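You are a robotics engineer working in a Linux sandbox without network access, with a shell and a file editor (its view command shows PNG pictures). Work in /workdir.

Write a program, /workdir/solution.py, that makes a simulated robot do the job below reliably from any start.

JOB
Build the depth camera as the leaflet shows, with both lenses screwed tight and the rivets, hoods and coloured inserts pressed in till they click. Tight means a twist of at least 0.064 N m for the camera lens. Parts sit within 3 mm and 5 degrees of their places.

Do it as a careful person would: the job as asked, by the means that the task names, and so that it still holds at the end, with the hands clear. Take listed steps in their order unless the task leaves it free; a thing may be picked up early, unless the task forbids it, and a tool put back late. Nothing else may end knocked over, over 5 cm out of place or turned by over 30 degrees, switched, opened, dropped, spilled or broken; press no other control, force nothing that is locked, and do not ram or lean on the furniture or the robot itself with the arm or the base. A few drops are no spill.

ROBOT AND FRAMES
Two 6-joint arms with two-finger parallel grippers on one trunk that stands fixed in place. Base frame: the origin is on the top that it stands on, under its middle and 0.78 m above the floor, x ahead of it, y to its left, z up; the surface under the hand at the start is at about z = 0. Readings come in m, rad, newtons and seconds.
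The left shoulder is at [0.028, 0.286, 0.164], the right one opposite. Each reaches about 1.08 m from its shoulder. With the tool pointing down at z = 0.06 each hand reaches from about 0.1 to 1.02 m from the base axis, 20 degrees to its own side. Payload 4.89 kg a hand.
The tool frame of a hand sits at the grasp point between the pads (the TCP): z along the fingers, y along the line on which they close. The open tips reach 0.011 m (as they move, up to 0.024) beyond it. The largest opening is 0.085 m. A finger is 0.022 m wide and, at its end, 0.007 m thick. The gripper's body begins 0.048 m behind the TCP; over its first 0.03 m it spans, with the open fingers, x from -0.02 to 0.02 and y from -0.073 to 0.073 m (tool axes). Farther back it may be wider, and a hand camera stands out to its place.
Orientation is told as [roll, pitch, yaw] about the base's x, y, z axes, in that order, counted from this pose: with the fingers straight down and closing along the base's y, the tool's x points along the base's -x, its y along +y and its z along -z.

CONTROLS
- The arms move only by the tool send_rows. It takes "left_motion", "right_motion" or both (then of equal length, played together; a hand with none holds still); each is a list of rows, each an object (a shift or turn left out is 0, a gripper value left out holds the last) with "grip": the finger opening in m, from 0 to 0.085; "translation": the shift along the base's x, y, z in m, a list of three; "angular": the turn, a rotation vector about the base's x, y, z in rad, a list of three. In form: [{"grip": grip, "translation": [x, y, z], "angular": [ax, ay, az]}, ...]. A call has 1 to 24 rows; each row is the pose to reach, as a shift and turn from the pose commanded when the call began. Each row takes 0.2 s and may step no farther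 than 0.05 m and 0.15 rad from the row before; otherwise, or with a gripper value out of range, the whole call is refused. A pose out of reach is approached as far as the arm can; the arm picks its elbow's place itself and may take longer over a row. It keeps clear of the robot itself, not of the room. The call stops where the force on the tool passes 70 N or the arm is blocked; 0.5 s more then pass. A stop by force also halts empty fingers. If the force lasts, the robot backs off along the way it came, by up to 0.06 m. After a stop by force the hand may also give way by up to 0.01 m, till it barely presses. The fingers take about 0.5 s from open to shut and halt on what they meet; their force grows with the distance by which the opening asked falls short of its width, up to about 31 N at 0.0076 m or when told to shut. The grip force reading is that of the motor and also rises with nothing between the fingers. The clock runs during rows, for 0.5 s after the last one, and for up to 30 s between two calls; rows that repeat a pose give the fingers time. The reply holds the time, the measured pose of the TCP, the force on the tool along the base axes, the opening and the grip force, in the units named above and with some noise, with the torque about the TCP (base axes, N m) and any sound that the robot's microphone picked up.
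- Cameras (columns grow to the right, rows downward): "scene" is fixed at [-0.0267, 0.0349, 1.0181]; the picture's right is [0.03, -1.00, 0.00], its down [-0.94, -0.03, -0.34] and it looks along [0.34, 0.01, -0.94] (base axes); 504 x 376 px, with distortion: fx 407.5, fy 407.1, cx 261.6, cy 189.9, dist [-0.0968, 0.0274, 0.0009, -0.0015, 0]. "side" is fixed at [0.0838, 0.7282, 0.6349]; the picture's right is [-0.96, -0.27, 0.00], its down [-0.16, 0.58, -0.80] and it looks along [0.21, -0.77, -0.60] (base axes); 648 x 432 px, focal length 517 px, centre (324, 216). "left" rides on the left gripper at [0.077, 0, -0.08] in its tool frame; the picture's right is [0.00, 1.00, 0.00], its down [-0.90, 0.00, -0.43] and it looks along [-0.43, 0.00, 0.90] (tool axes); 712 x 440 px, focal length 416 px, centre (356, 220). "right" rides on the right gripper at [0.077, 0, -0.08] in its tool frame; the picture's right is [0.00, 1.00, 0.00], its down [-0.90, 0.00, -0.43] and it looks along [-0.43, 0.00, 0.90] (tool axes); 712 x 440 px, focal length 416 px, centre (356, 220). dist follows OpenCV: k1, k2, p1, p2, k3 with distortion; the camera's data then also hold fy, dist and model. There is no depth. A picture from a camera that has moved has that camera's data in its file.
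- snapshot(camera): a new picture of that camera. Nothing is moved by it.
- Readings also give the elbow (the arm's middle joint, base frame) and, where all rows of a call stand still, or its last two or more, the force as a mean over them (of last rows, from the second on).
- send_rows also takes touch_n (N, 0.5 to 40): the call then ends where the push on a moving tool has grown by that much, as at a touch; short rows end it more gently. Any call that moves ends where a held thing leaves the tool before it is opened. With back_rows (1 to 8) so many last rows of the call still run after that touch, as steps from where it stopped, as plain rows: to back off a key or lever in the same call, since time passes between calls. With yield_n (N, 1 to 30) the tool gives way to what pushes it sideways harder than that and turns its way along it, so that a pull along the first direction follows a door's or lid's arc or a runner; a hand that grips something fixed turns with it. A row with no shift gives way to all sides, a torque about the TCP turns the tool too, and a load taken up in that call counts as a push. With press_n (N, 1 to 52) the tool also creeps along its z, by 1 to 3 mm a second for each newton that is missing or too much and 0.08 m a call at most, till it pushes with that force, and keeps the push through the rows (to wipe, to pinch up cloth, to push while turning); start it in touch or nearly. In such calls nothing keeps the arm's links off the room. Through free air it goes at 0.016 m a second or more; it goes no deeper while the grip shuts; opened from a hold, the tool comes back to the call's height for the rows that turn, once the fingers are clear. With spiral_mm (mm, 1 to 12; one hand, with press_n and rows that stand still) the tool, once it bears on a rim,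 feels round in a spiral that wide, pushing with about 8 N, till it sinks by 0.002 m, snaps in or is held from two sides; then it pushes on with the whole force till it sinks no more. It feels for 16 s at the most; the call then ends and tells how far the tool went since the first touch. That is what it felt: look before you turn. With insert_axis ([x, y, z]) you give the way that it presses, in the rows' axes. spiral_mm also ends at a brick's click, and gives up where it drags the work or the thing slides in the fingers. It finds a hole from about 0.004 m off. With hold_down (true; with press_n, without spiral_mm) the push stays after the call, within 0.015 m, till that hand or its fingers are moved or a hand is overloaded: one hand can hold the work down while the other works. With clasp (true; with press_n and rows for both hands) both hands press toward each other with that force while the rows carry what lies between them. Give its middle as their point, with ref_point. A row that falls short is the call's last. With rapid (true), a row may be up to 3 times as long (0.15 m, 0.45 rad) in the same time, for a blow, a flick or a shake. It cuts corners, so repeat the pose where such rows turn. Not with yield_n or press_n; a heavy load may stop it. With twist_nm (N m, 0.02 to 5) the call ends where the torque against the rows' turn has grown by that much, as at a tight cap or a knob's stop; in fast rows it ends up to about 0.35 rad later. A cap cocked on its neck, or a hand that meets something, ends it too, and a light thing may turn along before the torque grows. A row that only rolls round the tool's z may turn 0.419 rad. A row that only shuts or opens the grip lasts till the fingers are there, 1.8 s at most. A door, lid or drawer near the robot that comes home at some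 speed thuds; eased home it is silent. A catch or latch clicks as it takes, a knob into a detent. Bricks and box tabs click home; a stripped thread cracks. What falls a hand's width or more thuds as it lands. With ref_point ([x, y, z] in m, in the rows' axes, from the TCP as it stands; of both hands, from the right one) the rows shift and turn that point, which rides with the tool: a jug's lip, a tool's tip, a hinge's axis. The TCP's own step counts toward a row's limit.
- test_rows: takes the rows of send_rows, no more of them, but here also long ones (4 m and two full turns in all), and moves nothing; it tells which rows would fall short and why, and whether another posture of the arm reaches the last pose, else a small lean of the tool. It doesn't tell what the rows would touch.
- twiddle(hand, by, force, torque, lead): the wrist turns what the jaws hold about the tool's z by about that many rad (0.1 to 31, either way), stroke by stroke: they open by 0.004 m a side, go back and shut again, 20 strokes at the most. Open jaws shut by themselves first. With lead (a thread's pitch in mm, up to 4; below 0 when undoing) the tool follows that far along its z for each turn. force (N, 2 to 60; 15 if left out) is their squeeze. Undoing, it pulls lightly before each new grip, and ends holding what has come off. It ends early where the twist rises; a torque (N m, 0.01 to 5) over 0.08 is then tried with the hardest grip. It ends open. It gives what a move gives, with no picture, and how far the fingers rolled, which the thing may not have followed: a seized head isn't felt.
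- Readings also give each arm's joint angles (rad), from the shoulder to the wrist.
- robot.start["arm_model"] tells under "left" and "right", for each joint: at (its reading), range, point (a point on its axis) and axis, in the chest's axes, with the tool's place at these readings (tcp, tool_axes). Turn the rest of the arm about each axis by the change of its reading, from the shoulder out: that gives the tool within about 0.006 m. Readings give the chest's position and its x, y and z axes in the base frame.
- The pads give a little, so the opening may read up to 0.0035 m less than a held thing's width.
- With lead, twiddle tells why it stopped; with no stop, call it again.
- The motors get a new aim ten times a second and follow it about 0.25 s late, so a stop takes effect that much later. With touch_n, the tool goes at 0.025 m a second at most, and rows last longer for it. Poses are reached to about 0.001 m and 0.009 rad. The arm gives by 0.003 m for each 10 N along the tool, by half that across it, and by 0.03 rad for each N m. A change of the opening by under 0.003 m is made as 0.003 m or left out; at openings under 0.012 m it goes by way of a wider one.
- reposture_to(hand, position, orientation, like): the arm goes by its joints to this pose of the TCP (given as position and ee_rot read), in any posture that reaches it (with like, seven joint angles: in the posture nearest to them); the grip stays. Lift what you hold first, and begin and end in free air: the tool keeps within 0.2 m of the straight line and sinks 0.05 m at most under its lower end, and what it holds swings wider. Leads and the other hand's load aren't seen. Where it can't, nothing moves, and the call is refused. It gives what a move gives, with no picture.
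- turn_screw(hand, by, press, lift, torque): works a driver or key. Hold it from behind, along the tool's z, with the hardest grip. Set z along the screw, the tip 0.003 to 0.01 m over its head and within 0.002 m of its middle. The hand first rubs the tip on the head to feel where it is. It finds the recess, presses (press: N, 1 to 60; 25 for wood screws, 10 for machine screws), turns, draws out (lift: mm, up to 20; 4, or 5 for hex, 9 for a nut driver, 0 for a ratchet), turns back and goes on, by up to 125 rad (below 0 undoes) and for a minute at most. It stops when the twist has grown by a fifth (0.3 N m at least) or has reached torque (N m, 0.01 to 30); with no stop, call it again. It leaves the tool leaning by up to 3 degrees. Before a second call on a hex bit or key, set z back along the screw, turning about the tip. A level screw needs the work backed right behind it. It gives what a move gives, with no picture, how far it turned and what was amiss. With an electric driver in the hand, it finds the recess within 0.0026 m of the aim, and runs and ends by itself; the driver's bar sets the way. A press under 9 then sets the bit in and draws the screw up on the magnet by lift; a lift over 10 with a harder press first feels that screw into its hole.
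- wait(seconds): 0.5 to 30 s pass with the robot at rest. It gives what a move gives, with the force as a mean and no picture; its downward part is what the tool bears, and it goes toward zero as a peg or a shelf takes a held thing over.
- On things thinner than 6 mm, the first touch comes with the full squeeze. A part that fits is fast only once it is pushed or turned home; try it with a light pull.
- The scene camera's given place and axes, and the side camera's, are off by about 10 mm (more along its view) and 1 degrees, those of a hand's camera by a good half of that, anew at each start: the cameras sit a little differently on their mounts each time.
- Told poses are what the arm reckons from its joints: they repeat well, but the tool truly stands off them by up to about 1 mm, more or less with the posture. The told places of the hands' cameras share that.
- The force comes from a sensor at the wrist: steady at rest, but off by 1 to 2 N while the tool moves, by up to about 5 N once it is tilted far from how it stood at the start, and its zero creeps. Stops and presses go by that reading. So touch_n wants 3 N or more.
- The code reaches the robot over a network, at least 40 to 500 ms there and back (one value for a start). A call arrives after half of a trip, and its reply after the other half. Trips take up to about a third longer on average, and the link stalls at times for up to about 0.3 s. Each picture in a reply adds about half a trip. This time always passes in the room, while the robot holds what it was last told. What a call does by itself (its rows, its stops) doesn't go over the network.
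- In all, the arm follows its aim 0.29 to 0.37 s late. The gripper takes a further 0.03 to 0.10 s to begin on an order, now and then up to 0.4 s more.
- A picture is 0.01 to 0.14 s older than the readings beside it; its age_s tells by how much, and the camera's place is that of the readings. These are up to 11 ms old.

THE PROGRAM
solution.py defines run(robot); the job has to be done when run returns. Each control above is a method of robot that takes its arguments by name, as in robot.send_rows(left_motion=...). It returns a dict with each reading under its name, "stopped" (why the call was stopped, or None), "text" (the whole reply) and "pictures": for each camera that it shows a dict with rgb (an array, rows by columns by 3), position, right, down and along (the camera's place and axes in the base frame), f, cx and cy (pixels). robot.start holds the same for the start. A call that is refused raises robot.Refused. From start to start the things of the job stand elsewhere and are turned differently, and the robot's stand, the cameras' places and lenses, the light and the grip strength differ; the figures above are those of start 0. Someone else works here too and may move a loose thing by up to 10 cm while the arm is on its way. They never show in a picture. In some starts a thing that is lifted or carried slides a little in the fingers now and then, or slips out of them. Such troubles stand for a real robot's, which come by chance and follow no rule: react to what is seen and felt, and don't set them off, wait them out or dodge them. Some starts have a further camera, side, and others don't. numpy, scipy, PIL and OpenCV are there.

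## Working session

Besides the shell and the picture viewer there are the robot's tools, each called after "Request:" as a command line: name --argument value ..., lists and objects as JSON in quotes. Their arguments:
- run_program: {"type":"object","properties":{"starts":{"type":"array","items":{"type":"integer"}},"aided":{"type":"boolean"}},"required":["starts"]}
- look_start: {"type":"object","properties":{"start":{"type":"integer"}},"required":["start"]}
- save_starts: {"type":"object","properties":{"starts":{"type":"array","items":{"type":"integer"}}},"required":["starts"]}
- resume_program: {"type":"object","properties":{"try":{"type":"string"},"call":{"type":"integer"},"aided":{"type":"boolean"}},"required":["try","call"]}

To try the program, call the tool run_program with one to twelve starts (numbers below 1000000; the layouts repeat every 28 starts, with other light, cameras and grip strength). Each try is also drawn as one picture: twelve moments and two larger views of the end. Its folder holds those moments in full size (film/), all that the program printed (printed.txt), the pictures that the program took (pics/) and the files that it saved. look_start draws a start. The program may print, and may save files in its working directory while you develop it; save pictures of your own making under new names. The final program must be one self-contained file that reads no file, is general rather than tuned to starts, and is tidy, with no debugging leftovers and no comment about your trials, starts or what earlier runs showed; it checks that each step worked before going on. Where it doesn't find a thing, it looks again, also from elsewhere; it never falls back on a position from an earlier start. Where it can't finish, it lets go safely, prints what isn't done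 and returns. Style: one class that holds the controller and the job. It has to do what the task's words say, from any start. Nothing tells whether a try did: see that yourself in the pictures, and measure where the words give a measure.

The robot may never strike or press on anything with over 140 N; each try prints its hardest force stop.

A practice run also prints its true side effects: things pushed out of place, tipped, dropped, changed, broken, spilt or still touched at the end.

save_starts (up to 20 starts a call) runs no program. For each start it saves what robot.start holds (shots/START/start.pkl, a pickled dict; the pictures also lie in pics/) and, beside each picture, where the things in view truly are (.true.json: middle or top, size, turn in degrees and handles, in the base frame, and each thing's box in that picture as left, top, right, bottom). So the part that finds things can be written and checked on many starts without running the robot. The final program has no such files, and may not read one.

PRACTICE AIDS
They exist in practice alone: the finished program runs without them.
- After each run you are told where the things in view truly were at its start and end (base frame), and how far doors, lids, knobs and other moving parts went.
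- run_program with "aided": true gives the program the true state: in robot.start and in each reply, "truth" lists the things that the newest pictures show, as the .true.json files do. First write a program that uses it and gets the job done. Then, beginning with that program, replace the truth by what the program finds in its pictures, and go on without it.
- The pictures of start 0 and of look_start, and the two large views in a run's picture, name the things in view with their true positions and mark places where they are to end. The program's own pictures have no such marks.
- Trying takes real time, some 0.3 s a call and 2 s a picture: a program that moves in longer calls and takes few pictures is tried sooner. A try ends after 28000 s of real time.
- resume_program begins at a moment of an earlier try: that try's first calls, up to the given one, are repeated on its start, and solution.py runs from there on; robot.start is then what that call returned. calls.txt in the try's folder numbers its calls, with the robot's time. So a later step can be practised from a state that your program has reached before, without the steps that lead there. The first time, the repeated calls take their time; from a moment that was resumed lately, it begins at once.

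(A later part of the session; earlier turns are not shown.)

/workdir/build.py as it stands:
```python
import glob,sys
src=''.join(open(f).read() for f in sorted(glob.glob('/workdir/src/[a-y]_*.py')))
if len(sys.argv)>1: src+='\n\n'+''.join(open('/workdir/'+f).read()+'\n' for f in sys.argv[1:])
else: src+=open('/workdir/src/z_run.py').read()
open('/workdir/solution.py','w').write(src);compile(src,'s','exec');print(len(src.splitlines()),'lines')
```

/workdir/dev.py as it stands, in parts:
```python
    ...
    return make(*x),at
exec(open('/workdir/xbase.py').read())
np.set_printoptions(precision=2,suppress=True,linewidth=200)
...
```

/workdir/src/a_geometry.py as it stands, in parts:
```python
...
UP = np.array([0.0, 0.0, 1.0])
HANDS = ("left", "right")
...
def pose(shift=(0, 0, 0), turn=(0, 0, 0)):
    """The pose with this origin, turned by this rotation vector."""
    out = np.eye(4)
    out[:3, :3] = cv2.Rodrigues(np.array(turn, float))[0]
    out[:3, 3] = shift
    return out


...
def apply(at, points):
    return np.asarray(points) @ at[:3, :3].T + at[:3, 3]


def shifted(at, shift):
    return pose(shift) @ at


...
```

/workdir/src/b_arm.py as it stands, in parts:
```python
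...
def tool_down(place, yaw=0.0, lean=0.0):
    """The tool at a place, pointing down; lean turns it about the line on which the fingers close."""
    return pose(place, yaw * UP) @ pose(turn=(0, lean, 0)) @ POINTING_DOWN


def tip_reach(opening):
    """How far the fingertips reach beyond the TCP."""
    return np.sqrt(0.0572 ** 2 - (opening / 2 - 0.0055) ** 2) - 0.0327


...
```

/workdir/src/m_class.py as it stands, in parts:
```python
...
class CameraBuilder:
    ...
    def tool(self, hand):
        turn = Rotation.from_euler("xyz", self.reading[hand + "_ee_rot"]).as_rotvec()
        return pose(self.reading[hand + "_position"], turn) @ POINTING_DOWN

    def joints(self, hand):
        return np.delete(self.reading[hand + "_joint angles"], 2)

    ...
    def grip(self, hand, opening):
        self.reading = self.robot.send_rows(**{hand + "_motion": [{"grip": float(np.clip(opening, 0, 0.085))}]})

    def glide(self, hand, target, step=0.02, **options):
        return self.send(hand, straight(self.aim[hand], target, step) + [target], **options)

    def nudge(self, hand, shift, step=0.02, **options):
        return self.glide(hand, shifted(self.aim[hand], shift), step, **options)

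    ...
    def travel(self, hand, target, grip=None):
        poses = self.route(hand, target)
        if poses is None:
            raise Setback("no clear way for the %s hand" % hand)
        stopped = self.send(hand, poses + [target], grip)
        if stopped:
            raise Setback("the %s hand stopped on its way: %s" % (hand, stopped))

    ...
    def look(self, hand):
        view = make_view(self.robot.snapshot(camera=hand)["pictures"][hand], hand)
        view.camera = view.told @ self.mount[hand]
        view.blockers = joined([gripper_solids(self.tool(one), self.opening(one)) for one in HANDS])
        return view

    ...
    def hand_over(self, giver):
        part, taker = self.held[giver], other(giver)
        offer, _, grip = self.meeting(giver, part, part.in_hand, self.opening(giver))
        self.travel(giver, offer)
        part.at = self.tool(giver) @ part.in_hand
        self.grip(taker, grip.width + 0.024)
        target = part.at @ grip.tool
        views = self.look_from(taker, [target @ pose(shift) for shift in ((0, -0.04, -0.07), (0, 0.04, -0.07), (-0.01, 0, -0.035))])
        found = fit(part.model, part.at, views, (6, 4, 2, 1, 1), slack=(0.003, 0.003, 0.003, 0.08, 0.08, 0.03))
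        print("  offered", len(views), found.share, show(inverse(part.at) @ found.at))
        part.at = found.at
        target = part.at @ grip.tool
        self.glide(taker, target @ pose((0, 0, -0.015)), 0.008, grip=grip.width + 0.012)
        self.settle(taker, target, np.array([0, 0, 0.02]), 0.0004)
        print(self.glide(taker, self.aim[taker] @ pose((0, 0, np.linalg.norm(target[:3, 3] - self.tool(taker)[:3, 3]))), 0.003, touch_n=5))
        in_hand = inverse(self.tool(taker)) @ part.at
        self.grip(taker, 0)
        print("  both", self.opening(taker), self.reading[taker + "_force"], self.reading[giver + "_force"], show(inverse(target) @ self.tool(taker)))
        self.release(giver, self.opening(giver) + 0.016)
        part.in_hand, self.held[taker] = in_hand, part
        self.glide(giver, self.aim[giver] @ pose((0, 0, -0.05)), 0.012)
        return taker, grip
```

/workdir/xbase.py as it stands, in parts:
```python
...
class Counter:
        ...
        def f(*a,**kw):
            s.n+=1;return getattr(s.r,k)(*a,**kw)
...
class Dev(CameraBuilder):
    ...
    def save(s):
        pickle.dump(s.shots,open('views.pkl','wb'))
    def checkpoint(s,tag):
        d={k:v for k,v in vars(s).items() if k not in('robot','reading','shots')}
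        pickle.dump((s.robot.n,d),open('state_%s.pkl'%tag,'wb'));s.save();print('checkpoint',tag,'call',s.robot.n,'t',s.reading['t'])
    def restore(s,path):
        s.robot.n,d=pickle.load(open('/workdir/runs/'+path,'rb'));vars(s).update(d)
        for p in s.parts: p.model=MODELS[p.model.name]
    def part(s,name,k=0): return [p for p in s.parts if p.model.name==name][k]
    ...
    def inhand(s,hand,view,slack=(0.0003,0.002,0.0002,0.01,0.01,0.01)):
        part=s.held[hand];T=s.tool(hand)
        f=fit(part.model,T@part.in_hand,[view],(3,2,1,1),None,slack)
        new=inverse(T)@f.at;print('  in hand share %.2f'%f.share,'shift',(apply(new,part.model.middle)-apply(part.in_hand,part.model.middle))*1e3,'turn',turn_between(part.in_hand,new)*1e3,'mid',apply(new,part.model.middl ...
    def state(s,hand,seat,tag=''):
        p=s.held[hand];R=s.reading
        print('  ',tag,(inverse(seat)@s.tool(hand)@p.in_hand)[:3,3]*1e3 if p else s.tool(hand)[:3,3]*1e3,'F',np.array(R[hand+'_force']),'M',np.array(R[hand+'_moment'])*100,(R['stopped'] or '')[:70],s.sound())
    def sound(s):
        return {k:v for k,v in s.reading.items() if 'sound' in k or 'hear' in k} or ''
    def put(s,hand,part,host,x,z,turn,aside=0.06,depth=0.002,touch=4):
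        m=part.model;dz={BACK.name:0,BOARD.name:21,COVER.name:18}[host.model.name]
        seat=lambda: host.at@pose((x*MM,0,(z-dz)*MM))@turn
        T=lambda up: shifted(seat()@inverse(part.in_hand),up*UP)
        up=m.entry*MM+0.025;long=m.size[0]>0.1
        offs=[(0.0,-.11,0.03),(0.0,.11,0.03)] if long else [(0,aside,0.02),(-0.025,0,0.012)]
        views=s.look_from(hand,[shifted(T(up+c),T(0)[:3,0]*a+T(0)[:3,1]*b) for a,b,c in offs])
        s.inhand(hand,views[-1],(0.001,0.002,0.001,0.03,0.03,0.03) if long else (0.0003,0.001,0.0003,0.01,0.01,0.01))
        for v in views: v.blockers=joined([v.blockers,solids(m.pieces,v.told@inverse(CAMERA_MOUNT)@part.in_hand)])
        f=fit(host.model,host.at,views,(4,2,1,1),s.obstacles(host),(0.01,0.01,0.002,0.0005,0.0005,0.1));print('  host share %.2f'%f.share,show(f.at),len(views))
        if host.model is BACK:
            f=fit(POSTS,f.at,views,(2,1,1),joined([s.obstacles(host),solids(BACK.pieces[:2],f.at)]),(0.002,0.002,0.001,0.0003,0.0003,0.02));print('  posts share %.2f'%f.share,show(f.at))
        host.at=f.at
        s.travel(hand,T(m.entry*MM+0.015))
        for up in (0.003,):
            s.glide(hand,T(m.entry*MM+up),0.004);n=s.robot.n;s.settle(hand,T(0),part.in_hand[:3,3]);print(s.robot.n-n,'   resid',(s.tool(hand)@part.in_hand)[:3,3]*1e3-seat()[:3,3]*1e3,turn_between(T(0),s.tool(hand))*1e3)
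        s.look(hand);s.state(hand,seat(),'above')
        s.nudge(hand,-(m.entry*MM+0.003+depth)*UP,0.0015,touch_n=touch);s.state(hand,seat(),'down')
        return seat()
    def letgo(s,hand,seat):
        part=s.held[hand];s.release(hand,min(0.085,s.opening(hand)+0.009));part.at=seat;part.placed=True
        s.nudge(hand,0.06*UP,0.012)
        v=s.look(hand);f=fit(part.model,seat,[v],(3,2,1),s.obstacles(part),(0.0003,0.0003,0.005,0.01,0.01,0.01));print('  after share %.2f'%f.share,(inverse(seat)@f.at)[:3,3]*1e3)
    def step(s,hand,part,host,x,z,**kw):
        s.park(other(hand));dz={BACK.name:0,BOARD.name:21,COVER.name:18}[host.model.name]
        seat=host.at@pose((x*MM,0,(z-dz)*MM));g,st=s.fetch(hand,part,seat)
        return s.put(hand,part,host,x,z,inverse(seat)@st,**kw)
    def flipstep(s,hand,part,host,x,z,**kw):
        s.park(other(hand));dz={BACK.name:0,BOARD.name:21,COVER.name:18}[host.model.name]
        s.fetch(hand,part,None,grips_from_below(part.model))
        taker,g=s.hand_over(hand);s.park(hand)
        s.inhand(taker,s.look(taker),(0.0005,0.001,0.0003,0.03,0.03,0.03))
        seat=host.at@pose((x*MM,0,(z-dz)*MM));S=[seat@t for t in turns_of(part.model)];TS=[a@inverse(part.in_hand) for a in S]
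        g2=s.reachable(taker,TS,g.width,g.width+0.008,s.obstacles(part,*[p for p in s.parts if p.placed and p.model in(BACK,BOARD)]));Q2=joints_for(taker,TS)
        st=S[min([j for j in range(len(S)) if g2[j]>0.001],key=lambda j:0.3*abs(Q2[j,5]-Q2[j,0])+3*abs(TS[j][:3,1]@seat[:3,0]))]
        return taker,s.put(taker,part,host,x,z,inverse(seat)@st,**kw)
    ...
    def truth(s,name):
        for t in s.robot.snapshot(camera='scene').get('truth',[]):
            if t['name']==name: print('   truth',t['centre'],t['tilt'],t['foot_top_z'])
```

View /workdir/view/a.png

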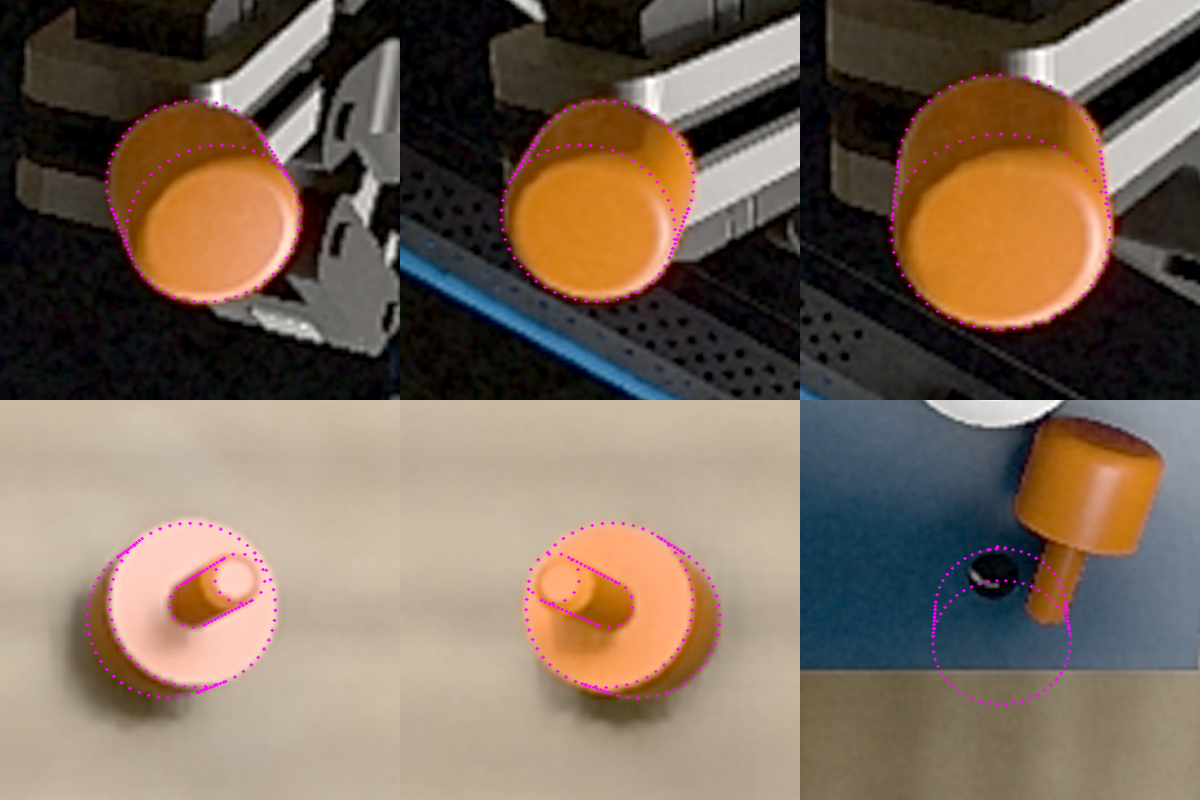

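```bash
cd /workdir && python - <<'E'
s=open('src/m_class.py').read()
s=s.replace("slack=(0.003, 0.003, 0.003, 0.08, 0.08, 0.03))","slack=(0.003, 0.003, 0.003, 0.002, 0.002, 0.002))")
open('src/m_class.py','w').write(s)
s=open('xbase.py').read()
s=s.replace("""        return {k:v for k,v in s.reading.items() if 'sound' in k or 'hear' in k} or ''""","""        return s.reading['text'].split('chest axes')[1].partition('\\n')[2]+s.reading['text'].split('t: ')[0]""")
s=s.replace("def put(s,hand,part,host,x,z,turn,aside=0.06,depth=0.002,touch=4):","def put(s,hand,part,host,x,z,turn,aside=0.06,depth=0.002,touch=4,err=(0,0,0)):")
s=s.replace("        host.at=f.at\n        s.travel","        host.at=shifted(f.at,err)\n        s.travel")
s=s.replace("(0.0003,0.001,0.0003,0.01,0.01,0.01))\n        for v","(0.0001,0.0003,0.0001,0.001,0.001,0.001))\n        for v")
s=s.replace("s.inhand(taker,s.look(taker),(0.0005,0.001,0.0003,0.03,0.03,0.03))","pass")
s+='''    def still(s,hand,n=3,**kw):
        s.reading=s.robot.send_rows(**{hand+'_motion':[{}]*n},**kw);s.aim[hand]=s.tool(hand)
    def press2(s,hand,top,yaw,force=48):
        T=tool_down(top+UP*tip_reach(0),yaw);s.travel(hand,shifted(T,0.02*UP),0.0);s.nudge(hand,-0.014*UP)
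        z=lambda:(s.tool(hand)[2,3]-T[2,3])*1e3
        s.nudge(hand,-0.012*UP,0.001,touch_n=3);print('  touch %.1f'%z(),s.reading['t'])
        s.still(hand,10,press_n=force);print('  pressed %.1f'%z(),s.reading[hand+'_force'],s.reading['t'],s.sound(),s.reading['stopped'],[k for k in s.reading if 'left' not in k and 'right' not in k])
        s.glide(hand,shifted(T,0.05*UP))
'''
open('xbase.py','w').write(s)
E
cat > x6.py <<'E'
def run(robot):
    b=Dev(Counter(robot));b.restore('017_start0/state_window.pkl')
    try:
        back=b.part('camera back');cover=b.part('camera cover')
        h,seat=b.flipstep('right',b.part('push rivet',0),cover,-86,35,err=(0.0015,0.001,0));b.truth('push rivet')
        b.checkpoint('rim')
        b.still(h,3,press_n=10,spiral_mm=4);b.state(h,seat,'spiral');print(b.reading['t'],b.reading['stopped']);b.truth('push rivet')
        seat=b.tool(h)@b.held[h].in_hand
        b.letgo(h,seat)
        b.press2(h,apply(seat,[0,0,0.025]),0);b.truth('push rivet')
        b.checkpoint('rivet')
        seat=b.step('right',b.part('camera lens',0),cover,52,44);b.truth('camera lens')
        b.checkpoint('lens')
    finally: b.save()
E
python build.py xbase.py x6.py
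```

```text
977 lines
```

Request:
resume_program --try "017_start0" --call 238 --aided true

```text
start 0: the program ran to its end; ended at 497 s after 76 calls; force stops 0; side effects: camera lens is still touched; picture: runs/018_start0/film.png
truly, at the start (base frame, m): camera back middle [0.244, 0.001, 0.026], turned -20.0 degrees; circuit board middle [0.432, 0.102, 0.018], turned -90.0 degrees; image sensor middle [0.439, 0.32, 0.013], turned 7.0 degrees; image sensor middle [0.344, 0.134, 0.015], turned -56.0 degrees; dot projector middle [0.192, 0.173, 0.009], turned -90.0 degrees; heat sink middle [0.232, 0.227, 0.015], turned 136.0 degrees; camera cover middle [0.476, -0.187, 0.023], turned 88.0 degrees; push rivet middle [0.423, -0.229, 0.019], turned -28.0 degrees; camera lens middle [0.287, -0.183, 0.021], turned -105.0 degrees; lens hood middle [0.22, 0.316, 0.021], turned -153.0 degrees; push rivet middle [0.373, -0.236, 0.019], turned -25.0 degrees; camera lens middle [0.464, -0.345, 0.021], turned 53.0 degrees; lens hood middle [0.216, -0.31, 0.023], turned -29.0 degrees; projector window middle [0.326, 0.233, 0.014], turned 38.0 degrees; status lens middle [0.199, -0.183, 0.006], turned 121.0 degrees; letter r middle [0.641, -0.304, 0.072], turned -101.0 degrees
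truly, at the end (base frame, m): camera back middle [0.336, -0.03, 0.027], turned -90.0 degrees; image sensor middle [0.336, 0.022, 0.039], turned 180.0 degrees; dot projector middle [0.192, 0.173, 0.009], turned -90.0 degrees; camera cover middle [0.337, -0.03, 0.041], turned -90.0 degrees; push rivet middle [0.423, -0.23, 0.019], turned -28.0 degrees; camera lens middle [0.336, -0.082, 0.068], turned -15.0 degrees; lens hood middle [0.22, 0.316, 0.021], turned -153.0 degrees; push rivet middle [0.337, 0.056, 0.053], turned -154.0 degrees; lens hood middle [0.216, -0.31, 0.023], turned -29.0 degrees; projector window middle [0.337, -0.014, 0.057], turned -52.0 degrees; status lens middle [0.199, -0.183, 0.006], turned 121.0 degrees; camera kit board middle [0.342, -0.018, 0.01], turned -90.0 degrees; letter m middle [0.561, -0.088, 0.03], turned -98.0 degrees; camera leaflet middle [0.576, 0.171, 0.133], turned -90.0 degrees; letter r middle [0.641, -0.304, 0.072], turned -101.0 degrees; letter a middle [0.64, -0.364, 0.072], turned -11.0 degrees
 [ 0.27  0.9  -0.13] z[0.0, 0.0, 1.0] yaw0.0
None
  both 0.0155 [4.0, 1.7, -2.4] [3.1, -0.5, 1.1] [-0.08  0.11 -0.17] z[0.001, -0.008, 1.0] yaw-0.1
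  in hand share 0.33 shift [-0.81  0.05 -0.07] turn [ 0.02  0.09 -0.  ] mid [-0.8  -0.04 27.76]
  host share 0.86 [336.3  -28.89  23.67] z[0.0, 0.0, 1.0] yaw-90.2 2
2    resid [-0.05  0.18 16.35] [ 3.78 -3.61 -1.49]
   above [ 0.06 -0.17 16.35] F [ 0.2  0.6 -0.2] M [-8.  2.  0.]  
   down [ 0.16  0.22 11.95] F [-0.1  0.   0.4] M [-4.  2.  2.] stopped in row 6 (left hand): the force on the tool changed by as much stopped in row 6 (left hand): the force on the tool changed by as much as was asked; the commanded pose now lies on the row's line, as far along as the tool got
   truth [0.423, -0.229, 0.019] 180 [0.006, 0.031]
   truth [0.338, 0.058, 0.065] 1 [0.052, 0.078]
checkpoint rim call 278 t 436.0
   spiral [1.33 1.3  0.75] F [ 0.1 -0.7  2.1] M [-1. -2.  2.] stopped in row 3 (left hand): it sank and bears again, or is held from stopped in row 3 (left hand): it sank and bears again, or is held from two sides; the commanded pose is now the measured one
443.1 stopped in row 3 (left hand): it sank and bears again, or is held from two sides; the commanded pose is now the measured one
   truth [0.423, -0.229, 0.019] 180 [0.006, 0.031]
   truth [0.337, 0.057, 0.054] 1 [0.041, 0.067]
  after share 0.75 [-0.19 -0.32 -0.23]
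  touch -0.1 453.8
  pressed -2.1 [-9.8, 8.9, 48.3] 456.6 heard: snap None ['stopped', 'text', 't', 'chest position', 'chest axes', 'heard', 'truth', 'pictures']
   truth [0.423, -0.23, 0.019] 180 [0.006, 0.031]
   truth [0.337, 0.056, 0.053] 0 [0.04, 0.065]
checkpoint rivet call 289 t 458.1
camera lens 3 share 0.68 [ 287.55 -183.65    5.19] z[0.0, 0.0, 1.0] yaw-0.0
took camera lens None 0.0281 [0.5, 0.0, 0.7] [ 0.36 -0.55 -0.02] z[0.002, -0.002, 1.0] yaw0.2
  in hand share 0.39 shift [-0.04 -0.62  0.03] turn [-0.08  0.11 -0.  ] mid [-0.44 -0.02 27.94]
  host share 0.78 [336.3  -29.86  23.06] z[0.0, 0.0, 1.0] yaw-90.2 2
3    resid [ 0.14 -0.21 10.69] [-1.04 -5.21 -5.89]
   above [-0.21 -0.13 10.69] F [ 0.4 -0.2 -0.3] M [3. 5. 0.]  
   down [-0.35 -0.15  3.29] F [ 0.3 -0.3  0.3] M [6. 9. 0.] stopped in row 7 (right hand): the force on the tool changed by as muc stopped in row 7 (right hand): the force on the tool changed by as much as was asked; the commanded pose now lies on the row's line, as far along as the tool got
   truth [0.336, -0.082, 0.068] 0 [0.053, 0.083]
checkpoint lens call 314 t 497.1
```

```bash
cd /workdir && cat runs/018*/printed.txt | head -20
```

```text
push rivet 2 share 0.74 [ 372.95 -236.99   31.26] z[-0.0, -0.0, -1.0] yaw0.0
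took push rivet None 0.0053 [0.7, 0.2, 1.2] [-0.21 -0.41  0.5 ] z[-0.0, 0.001, 1.0] yaw0.3
  offered 3 0.6809619339819861 [ 0.27  0.9  -0.13] z[0.0, 0.0, 1.0] yaw0.0
None
  both 0.0155 [4.0, 1.7, -2.4] [3.1, -0.5, 1.1] [-0.08  0.11 -0.17] z[0.001, -0.008, 1.0] yaw-0.1
  in hand share 0.33 shift [-0.81  0.05 -0.07] turn [ 0.02  0.09 -0.  ] mid [-0.8  -0.04 27.76]
  host share 0.86 [336.3  -28.89  23.67] z[0.0, 0.0, 1.0] yaw-90.2 2
2    resid [-0.05  0.18 16.35] [ 3.78 -3.61 -1.49]
   above [ 0.06 -0.17 16.35] F [ 0.2  0.6 -0.2] M [-8.  2.  0.]  
   down [ 0.16  0.22 11.95] F [-0.1  0.   0.4] M [-4.  2.  2.] stopped in row 6 (left hand): the force on the tool changed by as much stopped in row 6 (left hand): the force on the tool changed by as much as was asked; the commanded pose now lies on the row's line, as far along as the tool got
   truth [0.423, -0.229, 0.019] 180 [0.006, 0.031]
   truth [0.338, 0.058, 0.065] 1 [0.052, 0.078]
checkpoint rim call 278 t 436.0
   spiral [1.33 1.3  0.75] F [ 0.1 -0.7  2.1] M [-1. -2.  2.] stopped in row 3 (left hand): it sank and bears again, or is held from stopped in row 3 (left hand): it sank and bears again, or is held from two sides; the commanded pose is now the measured one
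443.1 stopped in row 3 (left hand): it sank and bears again, or is held from two sides; the commanded pose is now the measured one
   truth [0.423, -0.229, 0.019] 180 [0.006, 0.031]
   truth [0.337, 0.057, 0.054] 1 [0.041, 0.067]
  after share 0.75 [-0.19 -0.32 -0.23]
  touch -0.1 453.8
  pressed -2.1 [-9.8, 8.9, 48.3] 456.6 heard: snap None ['stopped', 'text', 't', 'chest position', 'chest axes', 'heard', 'truth', 'pictures']
```

```bash
cd /workdir && cat > x6.py <<'E'
def run(robot):
    b=Dev(Counter(robot));b.restore('018_start0/state_lens.pkl')
    try:
        h='right';R=lambda:b.reading
        def st(tag): print(tag,'t',R()['t'],b.tool(h)[:3,3]*1e3,'roll %.2f'%b.joints(h)[5],'F',R()[h+'_force'],'M',R()[h+'_moment'],R()[h+'_gripper_width'],b.sound()[:300])
        st('start')
        def roll(a,**kw):
            n=int(abs(a)/0.3)+1;b.reading=b.robot.send_rows(**{h+'_motion':[{'angular':[0,0,-a*(k+1)/n]} for k in range(n)]},**kw);b.aim[h]=b.tool(h)
        for k in range(2):
            roll(1.0,press_n=5,twist_nm=0.1);st('roll')
        b.truth('camera lens')
        for k in range(4):
            b.reading=b.robot.twiddle(hand=h,by=6.28,force=20,torque=0.1,lead=1.5);st('twiddle');b.truth('camera lens');b.truth('camera back')
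        print(R()['text'])
        b.aim[h]=b.tool(h)
        b.checkpoint('tw')
    finally: b.save()
E
python build.py xbase.py x6.py
```

```text
980 lines
```

Request:
resume_program --try "018_start0" --call 314 --aided true

```text
start 0: the program crashed; ended at 497 s after 0 calls; force stops 0; side effects: camera lens is still touched; picture: runs/019_start0/film.png
truly, at the start (base frame, m): camera back middle [0.244, 0.001, 0.026], turned -20.0 degrees; circuit board middle [0.432, 0.102, 0.018], turned -90.0 degrees; image sensor middle [0.439, 0.32, 0.013], turned 7.0 degrees; image sensor middle [0.344, 0.134, 0.015], turned -56.0 degrees; dot projector middle [0.192, 0.173, 0.009], turned -90.0 degrees; heat sink middle [0.232, 0.227, 0.015], turned 136.0 degrees; camera cover middle [0.476, -0.187, 0.023], turned 88.0 degrees; push rivet middle [0.423, -0.229, 0.019], turned -28.0 degrees; camera lens middle [0.287, -0.183, 0.021], turned -105.0 degrees; lens hood middle [0.22, 0.316, 0.021], turned -153.0 degrees; push rivet middle [0.373, -0.236, 0.019], turned -25.0 degrees; camera lens middle [0.464, -0.345, 0.021], turned 53.0 degrees; lens hood middle [0.216, -0.31, 0.023], turned -29.0 degrees; projector window middle [0.326, 0.233, 0.014], turned 38.0 degrees; status lens middle [0.199, -0.183, 0.006], turned 121.0 degrees; letter r middle [0.641, -0.304, 0.072], turned -101.0 degrees
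truly, at the end (base frame, m): camera back middle [0.336, -0.03, 0.027], turned -90.0 degrees; image sensor middle [0.335, -0.082, 0.039], turned 89.0 degrees; image sensor middle [0.336, 0.022, 0.039], turned 180.0 degrees; dot projector middle [0.192, 0.173, 0.009], turned -90.0 degrees; heat sink middle [0.335, -0.046, 0.039], turned -90.0 degrees; camera cover middle [0.337, -0.03, 0.041], turned -90.0 degrees; push rivet middle [0.423, -0.23, 0.019], turned -28.0 degrees; camera lens middle [0.336, -0.082, 0.068], turned -15.0 degrees; lens hood middle [0.22, 0.316, 0.021], turned -153.0 degrees; push rivet middle [0.337, 0.056, 0.053], turned -154.0 degrees; lens hood middle [0.216, -0.31, 0.023], turned -29.0 degrees; projector window middle [0.337, -0.014, 0.057], turned -52.0 degrees; status lens middle [0.199, -0.183, 0.006], turned 121.0 degrees; camera kit board middle [0.342, -0.018, 0.01], turned -90.0 degrees; letter m middle [0.561, -0.088, 0.03], turned -98.0 degrees; camera leaflet middle [0.576, 0.171, 0.133], turned -90.0 degrees
Traceback (most recent call last):
  File "solution.py", line 968, in run
    st('start')
    ~~^^^^^^^^^
  File "solution.py", line 967, in st
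    def st(tag): print(tag,'t',R()['t'],b.tool(h)[:3,3]*1e3,'roll %.2f'%b.joints(h)[5],'F',R()[h+'_force'],'M',R()[h+'_moment'],R()[h+'_gripper_width'],b.sound()[:300])
                                                                                                                                                        ~~~~~~~^^
  File "solution.py", line 904, in sound
    return s.reading['text'].split('chest axes')[1].partition('\n')[2]+s.reading['text'].split('t: ')[0]
           ~~~~~~~~~~~~~~~~~~~~~~~~~~~~~~~~~~~~~^^^
IndexError: list index out of range
```

```bash
cd /workdir && cat runs/019*/printed.txt | head -24 | cut -c1-600
```

```text
Traceback (most recent call last):
  File "solution.py", line 968, in run
    st('start')
    ~~^^^^^^^^^
  File "solution.py", line 967, in st
    def st(tag): print(tag,'t',R()['t'],b.tool(h)[:3,3]*1e3,'roll %.2f'%b.joints(h)[5],'F',R()[h+'_force'],'M',R()[h+'_moment'],R()[h+'_gripper_width'],b.sound()[:300])
                                                                                                                                                        ~~~~~~~^^
  File "solution.py", line 904, in sound
    return s.reading['text'].split('chest axes')[1].partition('\n')[2]+s.reading['text'].split('t: ')[0]
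           ~~~~~~~~~~~~~~~~~~~~~~~~~~~~~~~~~~~~~^^^
IndexError: list index out of range
```

```bash
cd /workdir && python - <<'E'
s=open('xbase.py').read()
s=s.replace("""        return s.reading['text'].split('chest axes')[1].partition('\\n')[2]+s.reading['text'].split('t: ')[0]""","""        return str(s.reading.get('heard') or '')""")
s=s.replace("(R['stopped'] or '')[:70]","(R['stopped'] or '')[:100]")
open('xbase.py','w').write(s)
E
sed -i "s/b.sound()\[:300\]/b.sound(),R()['stopped'],R()['text'][:R()['text'].find('left_position')]/" x6.py; python build.py xbase.py x6.py
```

```text
980 lines
```

Request:
resume_program --try "018_start0" --call 314 --aided true

```text
start 0: the program ran to its end; ended at 599 s after 15 calls; force stops 0; side effects: none; picture: runs/020_start0/film.png
truly, at the start (base frame, m): camera back middle [0.244, 0.001, 0.026], turned -20.0 degrees; circuit board middle [0.432, 0.102, 0.018], turned -90.0 degrees; image sensor middle [0.439, 0.32, 0.013], turned 7.0 degrees; image sensor middle [0.344, 0.134, 0.015], turned -56.0 degrees; dot projector middle [0.192, 0.173, 0.009], turned -90.0 degrees; heat sink middle [0.232, 0.227, 0.015], turned 136.0 degrees; camera cover middle [0.476, -0.187, 0.023], turned 88.0 degrees; push rivet middle [0.423, -0.229, 0.019], turned -28.0 degrees; camera lens middle [0.287, -0.183, 0.021], turned -105.0 degrees; lens hood middle [0.22, 0.316, 0.021], turned -153.0 degrees; push rivet middle [0.373, -0.236, 0.019], turned -25.0 degrees; camera lens middle [0.464, -0.345, 0.021], turned 53.0 degrees; lens hood middle [0.216, -0.31, 0.023], turned -29.0 degrees; projector window middle [0.326, 0.233, 0.014], turned 38.0 degrees; status lens middle [0.199, -0.183, 0.006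], turned 121.0 degrees; letter r middle [0.641, -0.304, 0.072], turned -101.0 degrees
truly, at the end (base frame, m): camera back middle [0.349, -0.03, 0.027], turned -103.0 degrees; image sensor middle [0.359, 0.02, 0.039], turned 167.0 degrees; dot projector middle [0.192, 0.173, 0.009], turned -90.0 degrees; heat sink middle [0.344, -0.046, 0.039], turned -103.0 degrees; camera cover middle [0.348, -0.031, 0.041], turned -103.0 degrees; camera lens middle [0.337, -0.081, 0.065], turned -24.0 degrees; lens hood middle [0.22, 0.316, 0.021], turned -154.0 degrees; push rivet middle [0.368, 0.053, 0.053], turned -167.0 degrees; lens hood middle [0.216, -0.31, 0.023], turned -29.0 degrees; projector window middle [0.352, -0.015, 0.057], turned -64.0 degrees; status lens middle [0.199, -0.183, 0.006], turned 121.0 degrees; camera kit board middle [0.342, -0.018, 0.01], turned -90.0 degrees; letter m middle [0.561, -0.088, 0.03], turned -98.0 degrees; camera leaflet middle [0.576, 0.171, 0.133], turned -90.0 degrees; letter r middle [0.641, -0.304, 0.072], turned -101.0 degrees; letter a middle [0.64, -0.364, 0.072], turned -11.0 degrees
start t 497.2 [336.  -82.4  95.2] roll -0.98 F [0.0, -0.3, 0.3] M [0.04, 0.04, 0.0] 0.0281  None take
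roll t 498.8 [336.3 -82.3  94.9] roll 0.01 F [0.2, -0.8, 2.9] M [0.03, 0.02, 0.03] 0.0281  None t: 498.8

roll t 500.3 [336.3 -82.3  94.7] roll 1.01 F [0.8, -1.1, 3.3] M [0.02, 0.11, 0.03] 0.0281  None t: 500.3

   truth [0.336, -0.082, 0.068] 0 [0.053, 0.083]
twiddle t 529.6 [336.2 -81.7  93.4] roll 1.00 F [0.2, -0.1, -0.3] M [0.02, 0.02, 0.01] 0.0416  None t: 529.6

   truth [0.336, -0.082, 0.067] 0 [0.052, 0.082]
   truth [0.336, -0.03, 0.027] 0 [0.006, 0.049]
twiddle t 558.5 [336.6 -80.8  93.2] roll 1.00 F [0.5, -0.3, -0.1] M [0.05, 0.07, 0.02] 0.0416  None t: 558.5

   truth [0.336, -0.081, 0.066] 0 [0.051, 0.081]
   truth [0.336, -0.03, 0.027] 0 [0.006, 0.049]
twiddle t 586.3 [337.1 -82.   92.6] roll 1.30 F [0.4, 0.1, -0.4] M [-0.01, 0.06, 0.0] 0.0416  the twist at the wrist rose to the torque asked for t: 586.3

   truth [0.337, -0.081, 0.065] 0 [0.05, 0.08]
   truth [0.349, -0.03, 0.027] 0 [0.006, 0.049]
twiddle t 598.9 [337.1 -82.1  92.8] roll 1.37 F [0.3, 0.0, -0.3] M [0.01, 0.04, 0.0] 0.0416  the twist at the wrist rose to the torque asked for t: 598.9

   truth [0.337, -0.081, 0.065] 0 [0.05, 0.08]
   truth [0.349, -0.03, 0.027] 0 [0.006, 0.049]
t: 598.9
left_position: [0.182, 0.2738, 0.6108]
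left_ee_rot: [0.0, 0.0, 0.002]
left_force: [0.2, -0.7, -0.4]
left_mean force: [0.39, -0.53, -0.1]
left_moment: [0.12, 0.03, 0.01]
left_gripper_width: 0.0
left_gripper_force: 22.2
left_joint angles: [0.094, -0.489, 0.0, 1.131, 0.642, 1.571, 0.098]
left_elbow: [-0.1391, 0.4321, 0.539]
right_position: [0.3371, -0.0821, 0.0928]
right_ee_rot: [0.018, 0.016, -0.81]
right_force: [0.3, 0.0, -0.3]
right_mean force: [0.5, 0.04, -0.28]
right_moment: [0.01, 0.04, 0.0]
right_gripper_width: 0.0416
right_gripper_force: 0.1
right_joint angles: [0.562, 0.031, 0.0, 2.248, 2.293, 1.552, 1.372]
right_elbow: [0.0681, -0.407, 0.5888]
chest position: [0.0002, 0.0002, 0.1639]
chest axes: [[1.0, 0.0, 0.0], [0.0, 1.0, 0.0], [0.0, 0.0, 1.0]]
fingers rolled: 0.0
strokes: 2
stopped: the twist at the wrist rose to the torque asked for
checkpoint tw call 329 t 598.9
```

```bash
cd /workdir && cat runs/020*/printed.txt | head -40 | cut -c1-600
```

```text
start t 497.2 [336.  -82.4  95.2] roll -0.98 F [0.0, -0.3, 0.3] M [0.04, 0.04, 0.0] 0.0281  None take
roll t 498.8 [336.3 -82.3  94.9] roll 0.01 F [0.2, -0.8, 2.9] M [0.03, 0.02, 0.03] 0.0281  None t: 498.8

roll t 500.3 [336.3 -82.3  94.7] roll 1.01 F [0.8, -1.1, 3.3] M [0.02, 0.11, 0.03] 0.0281  None t: 500.3

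   truth [0.336, -0.082, 0.068] 0 [0.053, 0.083]
twiddle t 529.6 [336.2 -81.7  93.4] roll 1.00 F [0.2, -0.1, -0.3] M [0.02, 0.02, 0.01] 0.0416  None t: 529.6

   truth [0.336, -0.082, 0.067] 0 [0.052, 0.082]
   truth [0.336, -0.03, 0.027] 0 [0.006, 0.049]
twiddle t 558.5 [336.6 -80.8  93.2] roll 1.00 F [0.5, -0.3, -0.1] M [0.05, 0.07, 0.02] 0.0416  None t: 558.5

   truth [0.336, -0.081, 0.066] 0 [0.051, 0.081]
   truth [0.336, -0.03, 0.027] 0 [0.006, 0.049]
twiddle t 586.3 [337.1 -82.   92.6] roll 1.30 F [0.4, 0.1, -0.4] M [-0.01, 0.06, 0.0] 0.0416  the twist at the wrist rose to the torque asked for t: 586.3

   truth [0.337, -0.081, 0.065] 0 [0.05, 0.08]
   truth [0.349, -0.03, 0.027] 0 [0.006, 0.049]
twiddle t 598.9 [337.1 -82.1  92.8] roll 1.37 F [0.3, 0.0, -0.3] M [0.01, 0.04, 0.0] 0.0416  the twist at the wrist rose to the torque asked for t: 598.9

   truth [0.337, -0.081, 0.065] 0 [0.05, 0.08]
   truth [0.349, -0.03, 0.027] 0 [0.006, 0.049]
t: 598.9
left_position: [0.182, 0.2738, 0.6108]
left_ee_rot: [0.0, 0.0, 0.002]
left_force: [0.2, -0.7, -0.4]
left_mean force: [0.39, -0.53, -0.1]
left_moment: [0.12, 0.03, 0.01]
left_gripper_width: 0.0
left_gripper_force: 22.2
left_joint angles: [0.094, -0.489, 0.0, 1.131, 0.642, 1.571, 0.098]
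left_elbow: [-0.1391, 0.4321, 0.539]
right_position: [0.3371, -0.0821, 0.0928]
right_ee_rot: [0.018, 0.016, -0.81]
right_force: [0.3, 0.0, -0.3]
right_mean force: [0.5, 0.04, -0.28]
right_moment: [0.01, 0.04, 0.0]
right_gripper_width: 0.0416
right_gripper_force: 0.1
right_joint angles: [0.562, 0.031, 0.0, 2.248, 2.293, 1.552, 1.372]
```

```bash
cd /workdir && tail -17 runs/020*/calls.txt; cat > x6.py <<'E'
def run(robot):
    b=Dev(Counter(robot));b.restore('018_start0/state_lens.pkl')
    try:
        h='right';R=lambda:b.reading
        def st(tag): print(tag,'t',R()['t'],b.tool(h)[:3,3]*1e3,'roll %.2f'%b.joints(h)[5],'F',R()[h+'_force'],'M',R()[h+'_moment'],R()[h+'_gripper_width'],b.sound(),(R()['stopped'] or '')[30:90])
        def yaw():
            return [(t['name'][7:],t['yaw'],t['centre'][2]) for t in b.robot.snapshot(camera='scene').get('truth',[]) if t['name'] in('camera cover','camera lens') and t['centre'][2]>0.03]
        def roll(a,step=0.3,**kw):
            n=int(abs(a)/step)+1;b.reading=b.robot.send_rows(**{h+'_motion':[{'angular':[0,0,-a*(k+1)/n]} for k in range(n)]+[{'angular':[0,0,-a]}]*2},**kw);b.aim[h]=b.tool(h)
        st('start')
        roll(-3.0,0.4);st('back');b.grip(h,0);st('grip')
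        for k in range(4):
            roll(0.8,0.1,press_n=5,twist_nm=0.06);st('roll')
            if R()['stopped']: break
        print(yaw())
        for k in range(14):
            roll(0.06,0.02,press_n=5);st('fine')
            if k%3==2: print(yaw())
            if R()[h+'_moment'][2]>0.25: break
    finally: b.save()
E
python build.py xbase.py x6.py
```

```text
313 497.1 s send_rows
314 497.2 s snapshot
315 498.8 s send_rows
316 500.3 s send_rows
317 500.4 s snapshot
318 529.6 s twiddle
319 529.7 s snapshot
320 529.8 s snapshot
321 558.5 s twiddle
322 558.6 s snapshot
323 558.7 s snapshot
324 586.3 s twiddle
325 586.4 s snapshot
326 586.5 s snapshot
327 598.9 s twiddle
328 599.0 s snapshot
329 599.1 s snapshot
983 lines
```

Request:
resume_program --try "020_start0" --call 323 --aided true

```text
start 0: the program ran to its end; ended at 604 s after 25 calls; force stops 0; side effects: camera lens is still touched; picture: runs/021_start0/film.png
truly, at the start (base frame, m): camera back middle [0.244, 0.001, 0.026], turned -20.0 degrees; circuit board middle [0.432, 0.102, 0.018], turned -90.0 degrees; image sensor middle [0.439, 0.32, 0.013], turned 7.0 degrees; image sensor middle [0.344, 0.134, 0.015], turned -56.0 degrees; dot projector middle [0.192, 0.173, 0.009], turned -90.0 degrees; heat sink middle [0.232, 0.227, 0.015], turned 136.0 degrees; camera cover middle [0.476, -0.187, 0.023], turned 88.0 degrees; push rivet middle [0.423, -0.229, 0.019], turned -28.0 degrees; camera lens middle [0.287, -0.183, 0.021], turned -105.0 degrees; lens hood middle [0.22, 0.316, 0.021], turned -153.0 degrees; push rivet middle [0.373, -0.236, 0.019], turned -25.0 degrees; camera lens middle [0.464, -0.345, 0.021], turned 53.0 degrees; lens hood middle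 [0.216, -0.31, 0.023], turned -29.0 degrees; projector window middle [0.326, 0.233, 0.014], turned 38.0 degrees; status lens middle [0.199, -0.183, 0.006], turned 121.0 degrees; letter r middle [0.641, -0.304, 0.072], turned -101.0 degrees
truly, at the end (base frame, m): camera back middle [0.336, -0.029, 0.027], turned -90.0 degrees; image sensor middle [0.336, 0.022, 0.039], turned 180.0 degrees; dot projector middle [0.192, 0.173, 0.009], turned -90.0 degrees; heat sink middle [0.335, -0.046, 0.039], turned -90.0 degrees; camera cover middle [0.337, -0.029, 0.041], turned -90.0 degrees; camera lens middle [0.337, -0.081, 0.065], turned 0.0 degrees; lens hood middle [0.22, 0.316, 0.021], turned -154.0 degrees; push rivet middle [0.337, 0.057, 0.053], turned -154.0 degrees; lens hood middle [0.216, -0.31, 0.023], turned -29.0 degrees; projector window middle [0.337, -0.013, 0.057], turned -52.0 degrees; status lens middle [0.199, -0.183, 0.006], turned 121.0 degrees; camera kit board middle [0.342, -0.018, 0.01], turned -90.0 degrees; letter m middle [0.561, -0.088, 0.03], turned -98.0 degrees; camera leaflet middle [0.576, 0.171, 0.133], turned -90.0 degrees; letter r middle [0.641, -0.304, 0.072], turned -101.0 degrees; letter a middle [0.64, -0.364, 0.072], turned -11.0 degrees
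start t 558.7 [336.6 -80.8  93.2] roll 1.00 F [0.5, 0.0, -0.2] M [0.02, 0.07, 0.01] 0.0416  
back t 561.5 [336.3 -81.3  93. ] roll -1.98 F [0.3, 0.0, 0.0] M [0.01, 0.05, 0.01] 0.0416  
grip t 563.4 [336.3 -81.5  93. ] roll -1.98 F [0.0, -0.3, 0.5] M [0.01, 0.05, -0.01] 0.0277  
roll t 566.7 [336.7 -81.7  92.9] roll -1.19 F [-1.5, -0.4, 3.1] M [0.01, 0.07, 0.01] 0.0277  
roll t 569.7 [336.5 -81.7  92.7] roll -0.39 F [0.7, -1.3, 2.9] M [0.0, 0.08, 0.02] 0.0277  
roll t 572.6 [336.3 -81.6  92.6] roll 0.40 F [-0.3, -1.5, 5.2] M [-0.02, 0.08, 0.02] 0.0277  
roll t 575.6 [336.4 -81.3  92.5] roll 1.20 F [-1.2, -1.6, 5.5] M [-0.02, 0.04, 0.02] 0.0277  
[('cover', -90.0, 0.041), ('lens', 48.0, 0.065)]
fine t 577.7 [336.5 -81.2  92.5] roll 1.26 F [-1.1, -2.0, 5.6] M [0.02, 0.05, 0.03] 0.0277  
fine t 579.6 [336.5 -81.   92.6] roll 1.32 F [-0.9, -1.7, 5.7] M [-0.02, 0.08, 0.02] 0.0277  
fine t 581.6 [336.5 -80.9  92.6] roll 1.38 F [-0.7, -1.8, 5.6] M [0.0, 0.06, 0.02] 0.0277  
[('cover', -90.0, 0.041), ('lens', 38.0, 0.065)]
fine t 583.7 [336.5 -80.9  92.6] roll 1.44 F [-0.5, -1.8, 5.7] M [0.01, 0.1, 0.02] 0.0277  
fine t 585.7 [336.5 -80.8  92.6] roll 1.50 F [-0.4, -1.8, 5.6] M [0.01, 0.07, 0.01] 0.0277  
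fine t 587.6 [336.5 -80.8  92.6] roll 1.56 F [0.0, -1.7, 5.7] M [-0.02, 0.11, 0.03] 0.0277  
[('cover', -90.0, 0.041), ('lens', 27.0, 0.065)]
fine t 589.7 [336.5 -80.8  92.6] roll 1.62 F [-0.3, -1.8, 5.8] M [-0.01, 0.06, 0.03] 0.0277  
fine t 591.7 [336.5 -80.7  92.6] roll 1.68 F [0.8, -1.4, 3.3] M [-0.01, 0.09, 0.03] 0.0277  
fine t 593.6 [336.5 -80.7  92.6] roll 1.75 F [-0.2, -1.9, 5.7] M [0.0, 0.07, 0.02] 0.0277  
[('cover', -90.0, 0.041), ('lens', 17.0, 0.065)]
fine t 595.7 [336.6 -80.6  92.6] roll 1.81 F [0.5, -1.2, 3.2] M [-0.02, 0.03, 0.02] 0.0277  
fine t 597.7 [336.6 -80.6  92.6] roll 1.86 F [0.8, -1.2, 2.6] M [0.01, 0.06, 0.04] 0.0277  
fine t 599.6 [336.6 -80.6  92.6] roll 1.93 F [0.4, -1.0, 2.9] M [-0.02, -0.01, 0.06] 0.0277  
[('cover', -90.0, 0.041), ('lens', 7.0, 0.065)]
fine t 601.7 [336.5 -80.8  92.5] roll 1.98 F [0.7, 1.1, 2.8] M [0.07, 0.08, 0.05] 0.0277  
fine t 603.7 [336.5 -80.7  92.5] roll 2.04 F [0.8, -1.0, 3.4] M [-0.05, 0.04, 0.08] 0.0277
```

```bash
cd /workdir && python - <<'E'
s=open('x6.py').read()
a=s.index("        roll(-3.0");b=s.index("        for k in range(14)")
s=s[:a]+s[b:]
s=s.replace("roll(0.06,0.02,press_n=5)","roll(0.05,0.02,press_n=8)").replace(">0.25",">0.4").replace("k%3==2","k%2==1")
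open('x6.py','w').write(s)
E
python build.py xbase.py x6.py; tail -1 runs/021*/calls.txt
```

```text
978 lines
348 603.7 s send_rows
```

Request:
resume_program --try "021_start0" --call 348 --aided true

```text
start 0: the program ran to its end; ended at 615 s after 9 calls; force stops 0; side effects: camera lens is still touched; picture: runs/022_start0/film.png
truly, at the start (base frame, m): camera back middle [0.244, 0.001, 0.026], turned -20.0 degrees; circuit board middle [0.432, 0.102, 0.018], turned -90.0 degrees; image sensor middle [0.439, 0.32, 0.013], turned 7.0 degrees; image sensor middle [0.344, 0.134, 0.015], turned -56.0 degrees; dot projector middle [0.192, 0.173, 0.009], turned -90.0 degrees; heat sink middle [0.232, 0.227, 0.015], turned 136.0 degrees; camera cover middle [0.476, -0.187, 0.023], turned 88.0 degrees; push rivet middle [0.423, -0.229, 0.019], turned -28.0 degrees; camera lens middle [0.287, -0.183, 0.021], turned -105.0 degrees; lens hood middle [0.22, 0.316, 0.021], turned -153.0 degrees; push rivet middle [0.373, -0.236, 0.019], turned -25.0 degrees; camera lens middle [0.464, -0.345, 0.021], turned 53.0 degrees; lens hood middle [0.216, -0.31, 0.023], turned -29.0 degrees; projector window middle [0.326, 0.233, 0.014], turned 38.0 degrees; status lens middle [0.199, -0.183, 0.006], turned 121.0 degrees; letter r middle [0.641, -0.304, 0.072], turned -101.0 degrees
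truly, at the end (base frame, m): camera back middle [0.337, -0.029, 0.027], turned -90.0 degrees; image sensor middle [0.336, 0.022, 0.039], turned 180.0 degrees; dot projector middle [0.192, 0.173, 0.009], turned -90.0 degrees; heat sink middle [0.335, -0.046, 0.039], turned -90.0 degrees; camera cover middle [0.337, -0.029, 0.041], turned -90.0 degrees; camera lens middle [0.337, -0.081, 0.065], turned -15.0 degrees; lens hood middle [0.22, 0.316, 0.021], turned -154.0 degrees; push rivet middle [0.337, 0.057, 0.053], turned -154.0 degrees; camera lens middle [0.464, -0.345, 0.021], turned 53.0 degrees; lens hood middle [0.216, -0.31, 0.023], turned -29.0 degrees; projector window middle [0.337, -0.013, 0.057], turned -52.0 degrees; status lens middle [0.199, -0.183, 0.006], turned 121.0 degrees; camera kit board middle [0.343, -0.018, 0.01], turned -90.0 degrees; letter m middle [0.561, -0.088, 0.03], turned -98.0 degrees; camera leaflet middle [0.576, 0.171, 0.133], turned -90.0 degrees; letter r middle [0.641, -0.304, 0.072], turned -101.0 degrees
start t 603.7 [336.5 -80.8  92.6] roll 2.04 F [0.8, -1.0, 3.4] M [-0.05, 0.04, 0.08] 0.0277  
fine t 605.5 [336.5 -80.8  92.6] roll 2.09 F [0.1, -1.8, 5.6] M [-0.02, 0.07, 0.09] 0.0277  
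fine t 607.2 [336.6 -80.7  92.6] roll 2.15 F [-0.7, -2.4, 8.5] M [0.01, 0.06, 0.1] 0.0277  
[('cover', -90.0, 0.041), ('lens', -6.0, 0.065)]
fine t 609.1 [336.6 -80.7  92.6] roll 2.19 F [-0.5, 0.9, 8.1] M [0.03, 0.06, 0.13] 0.0277  
fine t 610.9 [336.6 -80.7  92.6] roll 2.24 F [-0.8, 1.1, 8.2] M [0.0, 0.05, 0.13] 0.0277  
[('cover', -90.0, 0.041), ('lens', -12.0, 0.065)]
fine t 612.7 [336.6 -80.7  92.6] roll 2.29 F [-0.8, -2.3, 8.5] M [-0.04, 0.04, 0.13] 0.0277  
fine t 614.5 [336.6 -80.7  92.5] roll 2.33 F [0.0, 1.1, 7.9] M [-0.03, 0.14, 0.49] 0.0281  
[('cover', -90.0, 0.041), ('lens', -15.0, 0.065)]
```

```bash
cd /workdir && tail -1 runs/022*/calls.txt; cat > x6.py <<'E'
def run(robot):
    b=Dev(Counter(robot));b.restore('018_start0/state_lens.pkl');b.robot.n=357
    try:
        h='right';b.aim={k:b.tool(k) for k in HANDS};cover=b.part('camera cover')
        b.letgo(h,cover.at@pose((0.052,0,0.026)))
        hood=b.part('lens hood',1)
        seat=b.step(h,hood,cover,52,48,touch=5);b.truth('lens hood')
        b.checkpoint('hood0')
        for k in range(10):
            b.nudge(h,-0.0015*UP);b.state(h,seat,'push')
            if b.reading[h+'_force'][2]>30 or b.sound(): break
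        b.truth('lens hood');b.letgo(h,b.tool(h)@hood.in_hand)
        b.checkpoint('hood1')
        h,seat=b.flipstep('right',b.part('status lens',0),cover,16,44);b.truth('status lens');b.letgo(h,seat)
        b.press2(h,apply(seat,[0,0,0.016]),0);b.truth('status lens')
    finally: b.save()
E
python build.py xbase.py x6.py
```

```text
357 614.5 s snapshot
979 lines
```

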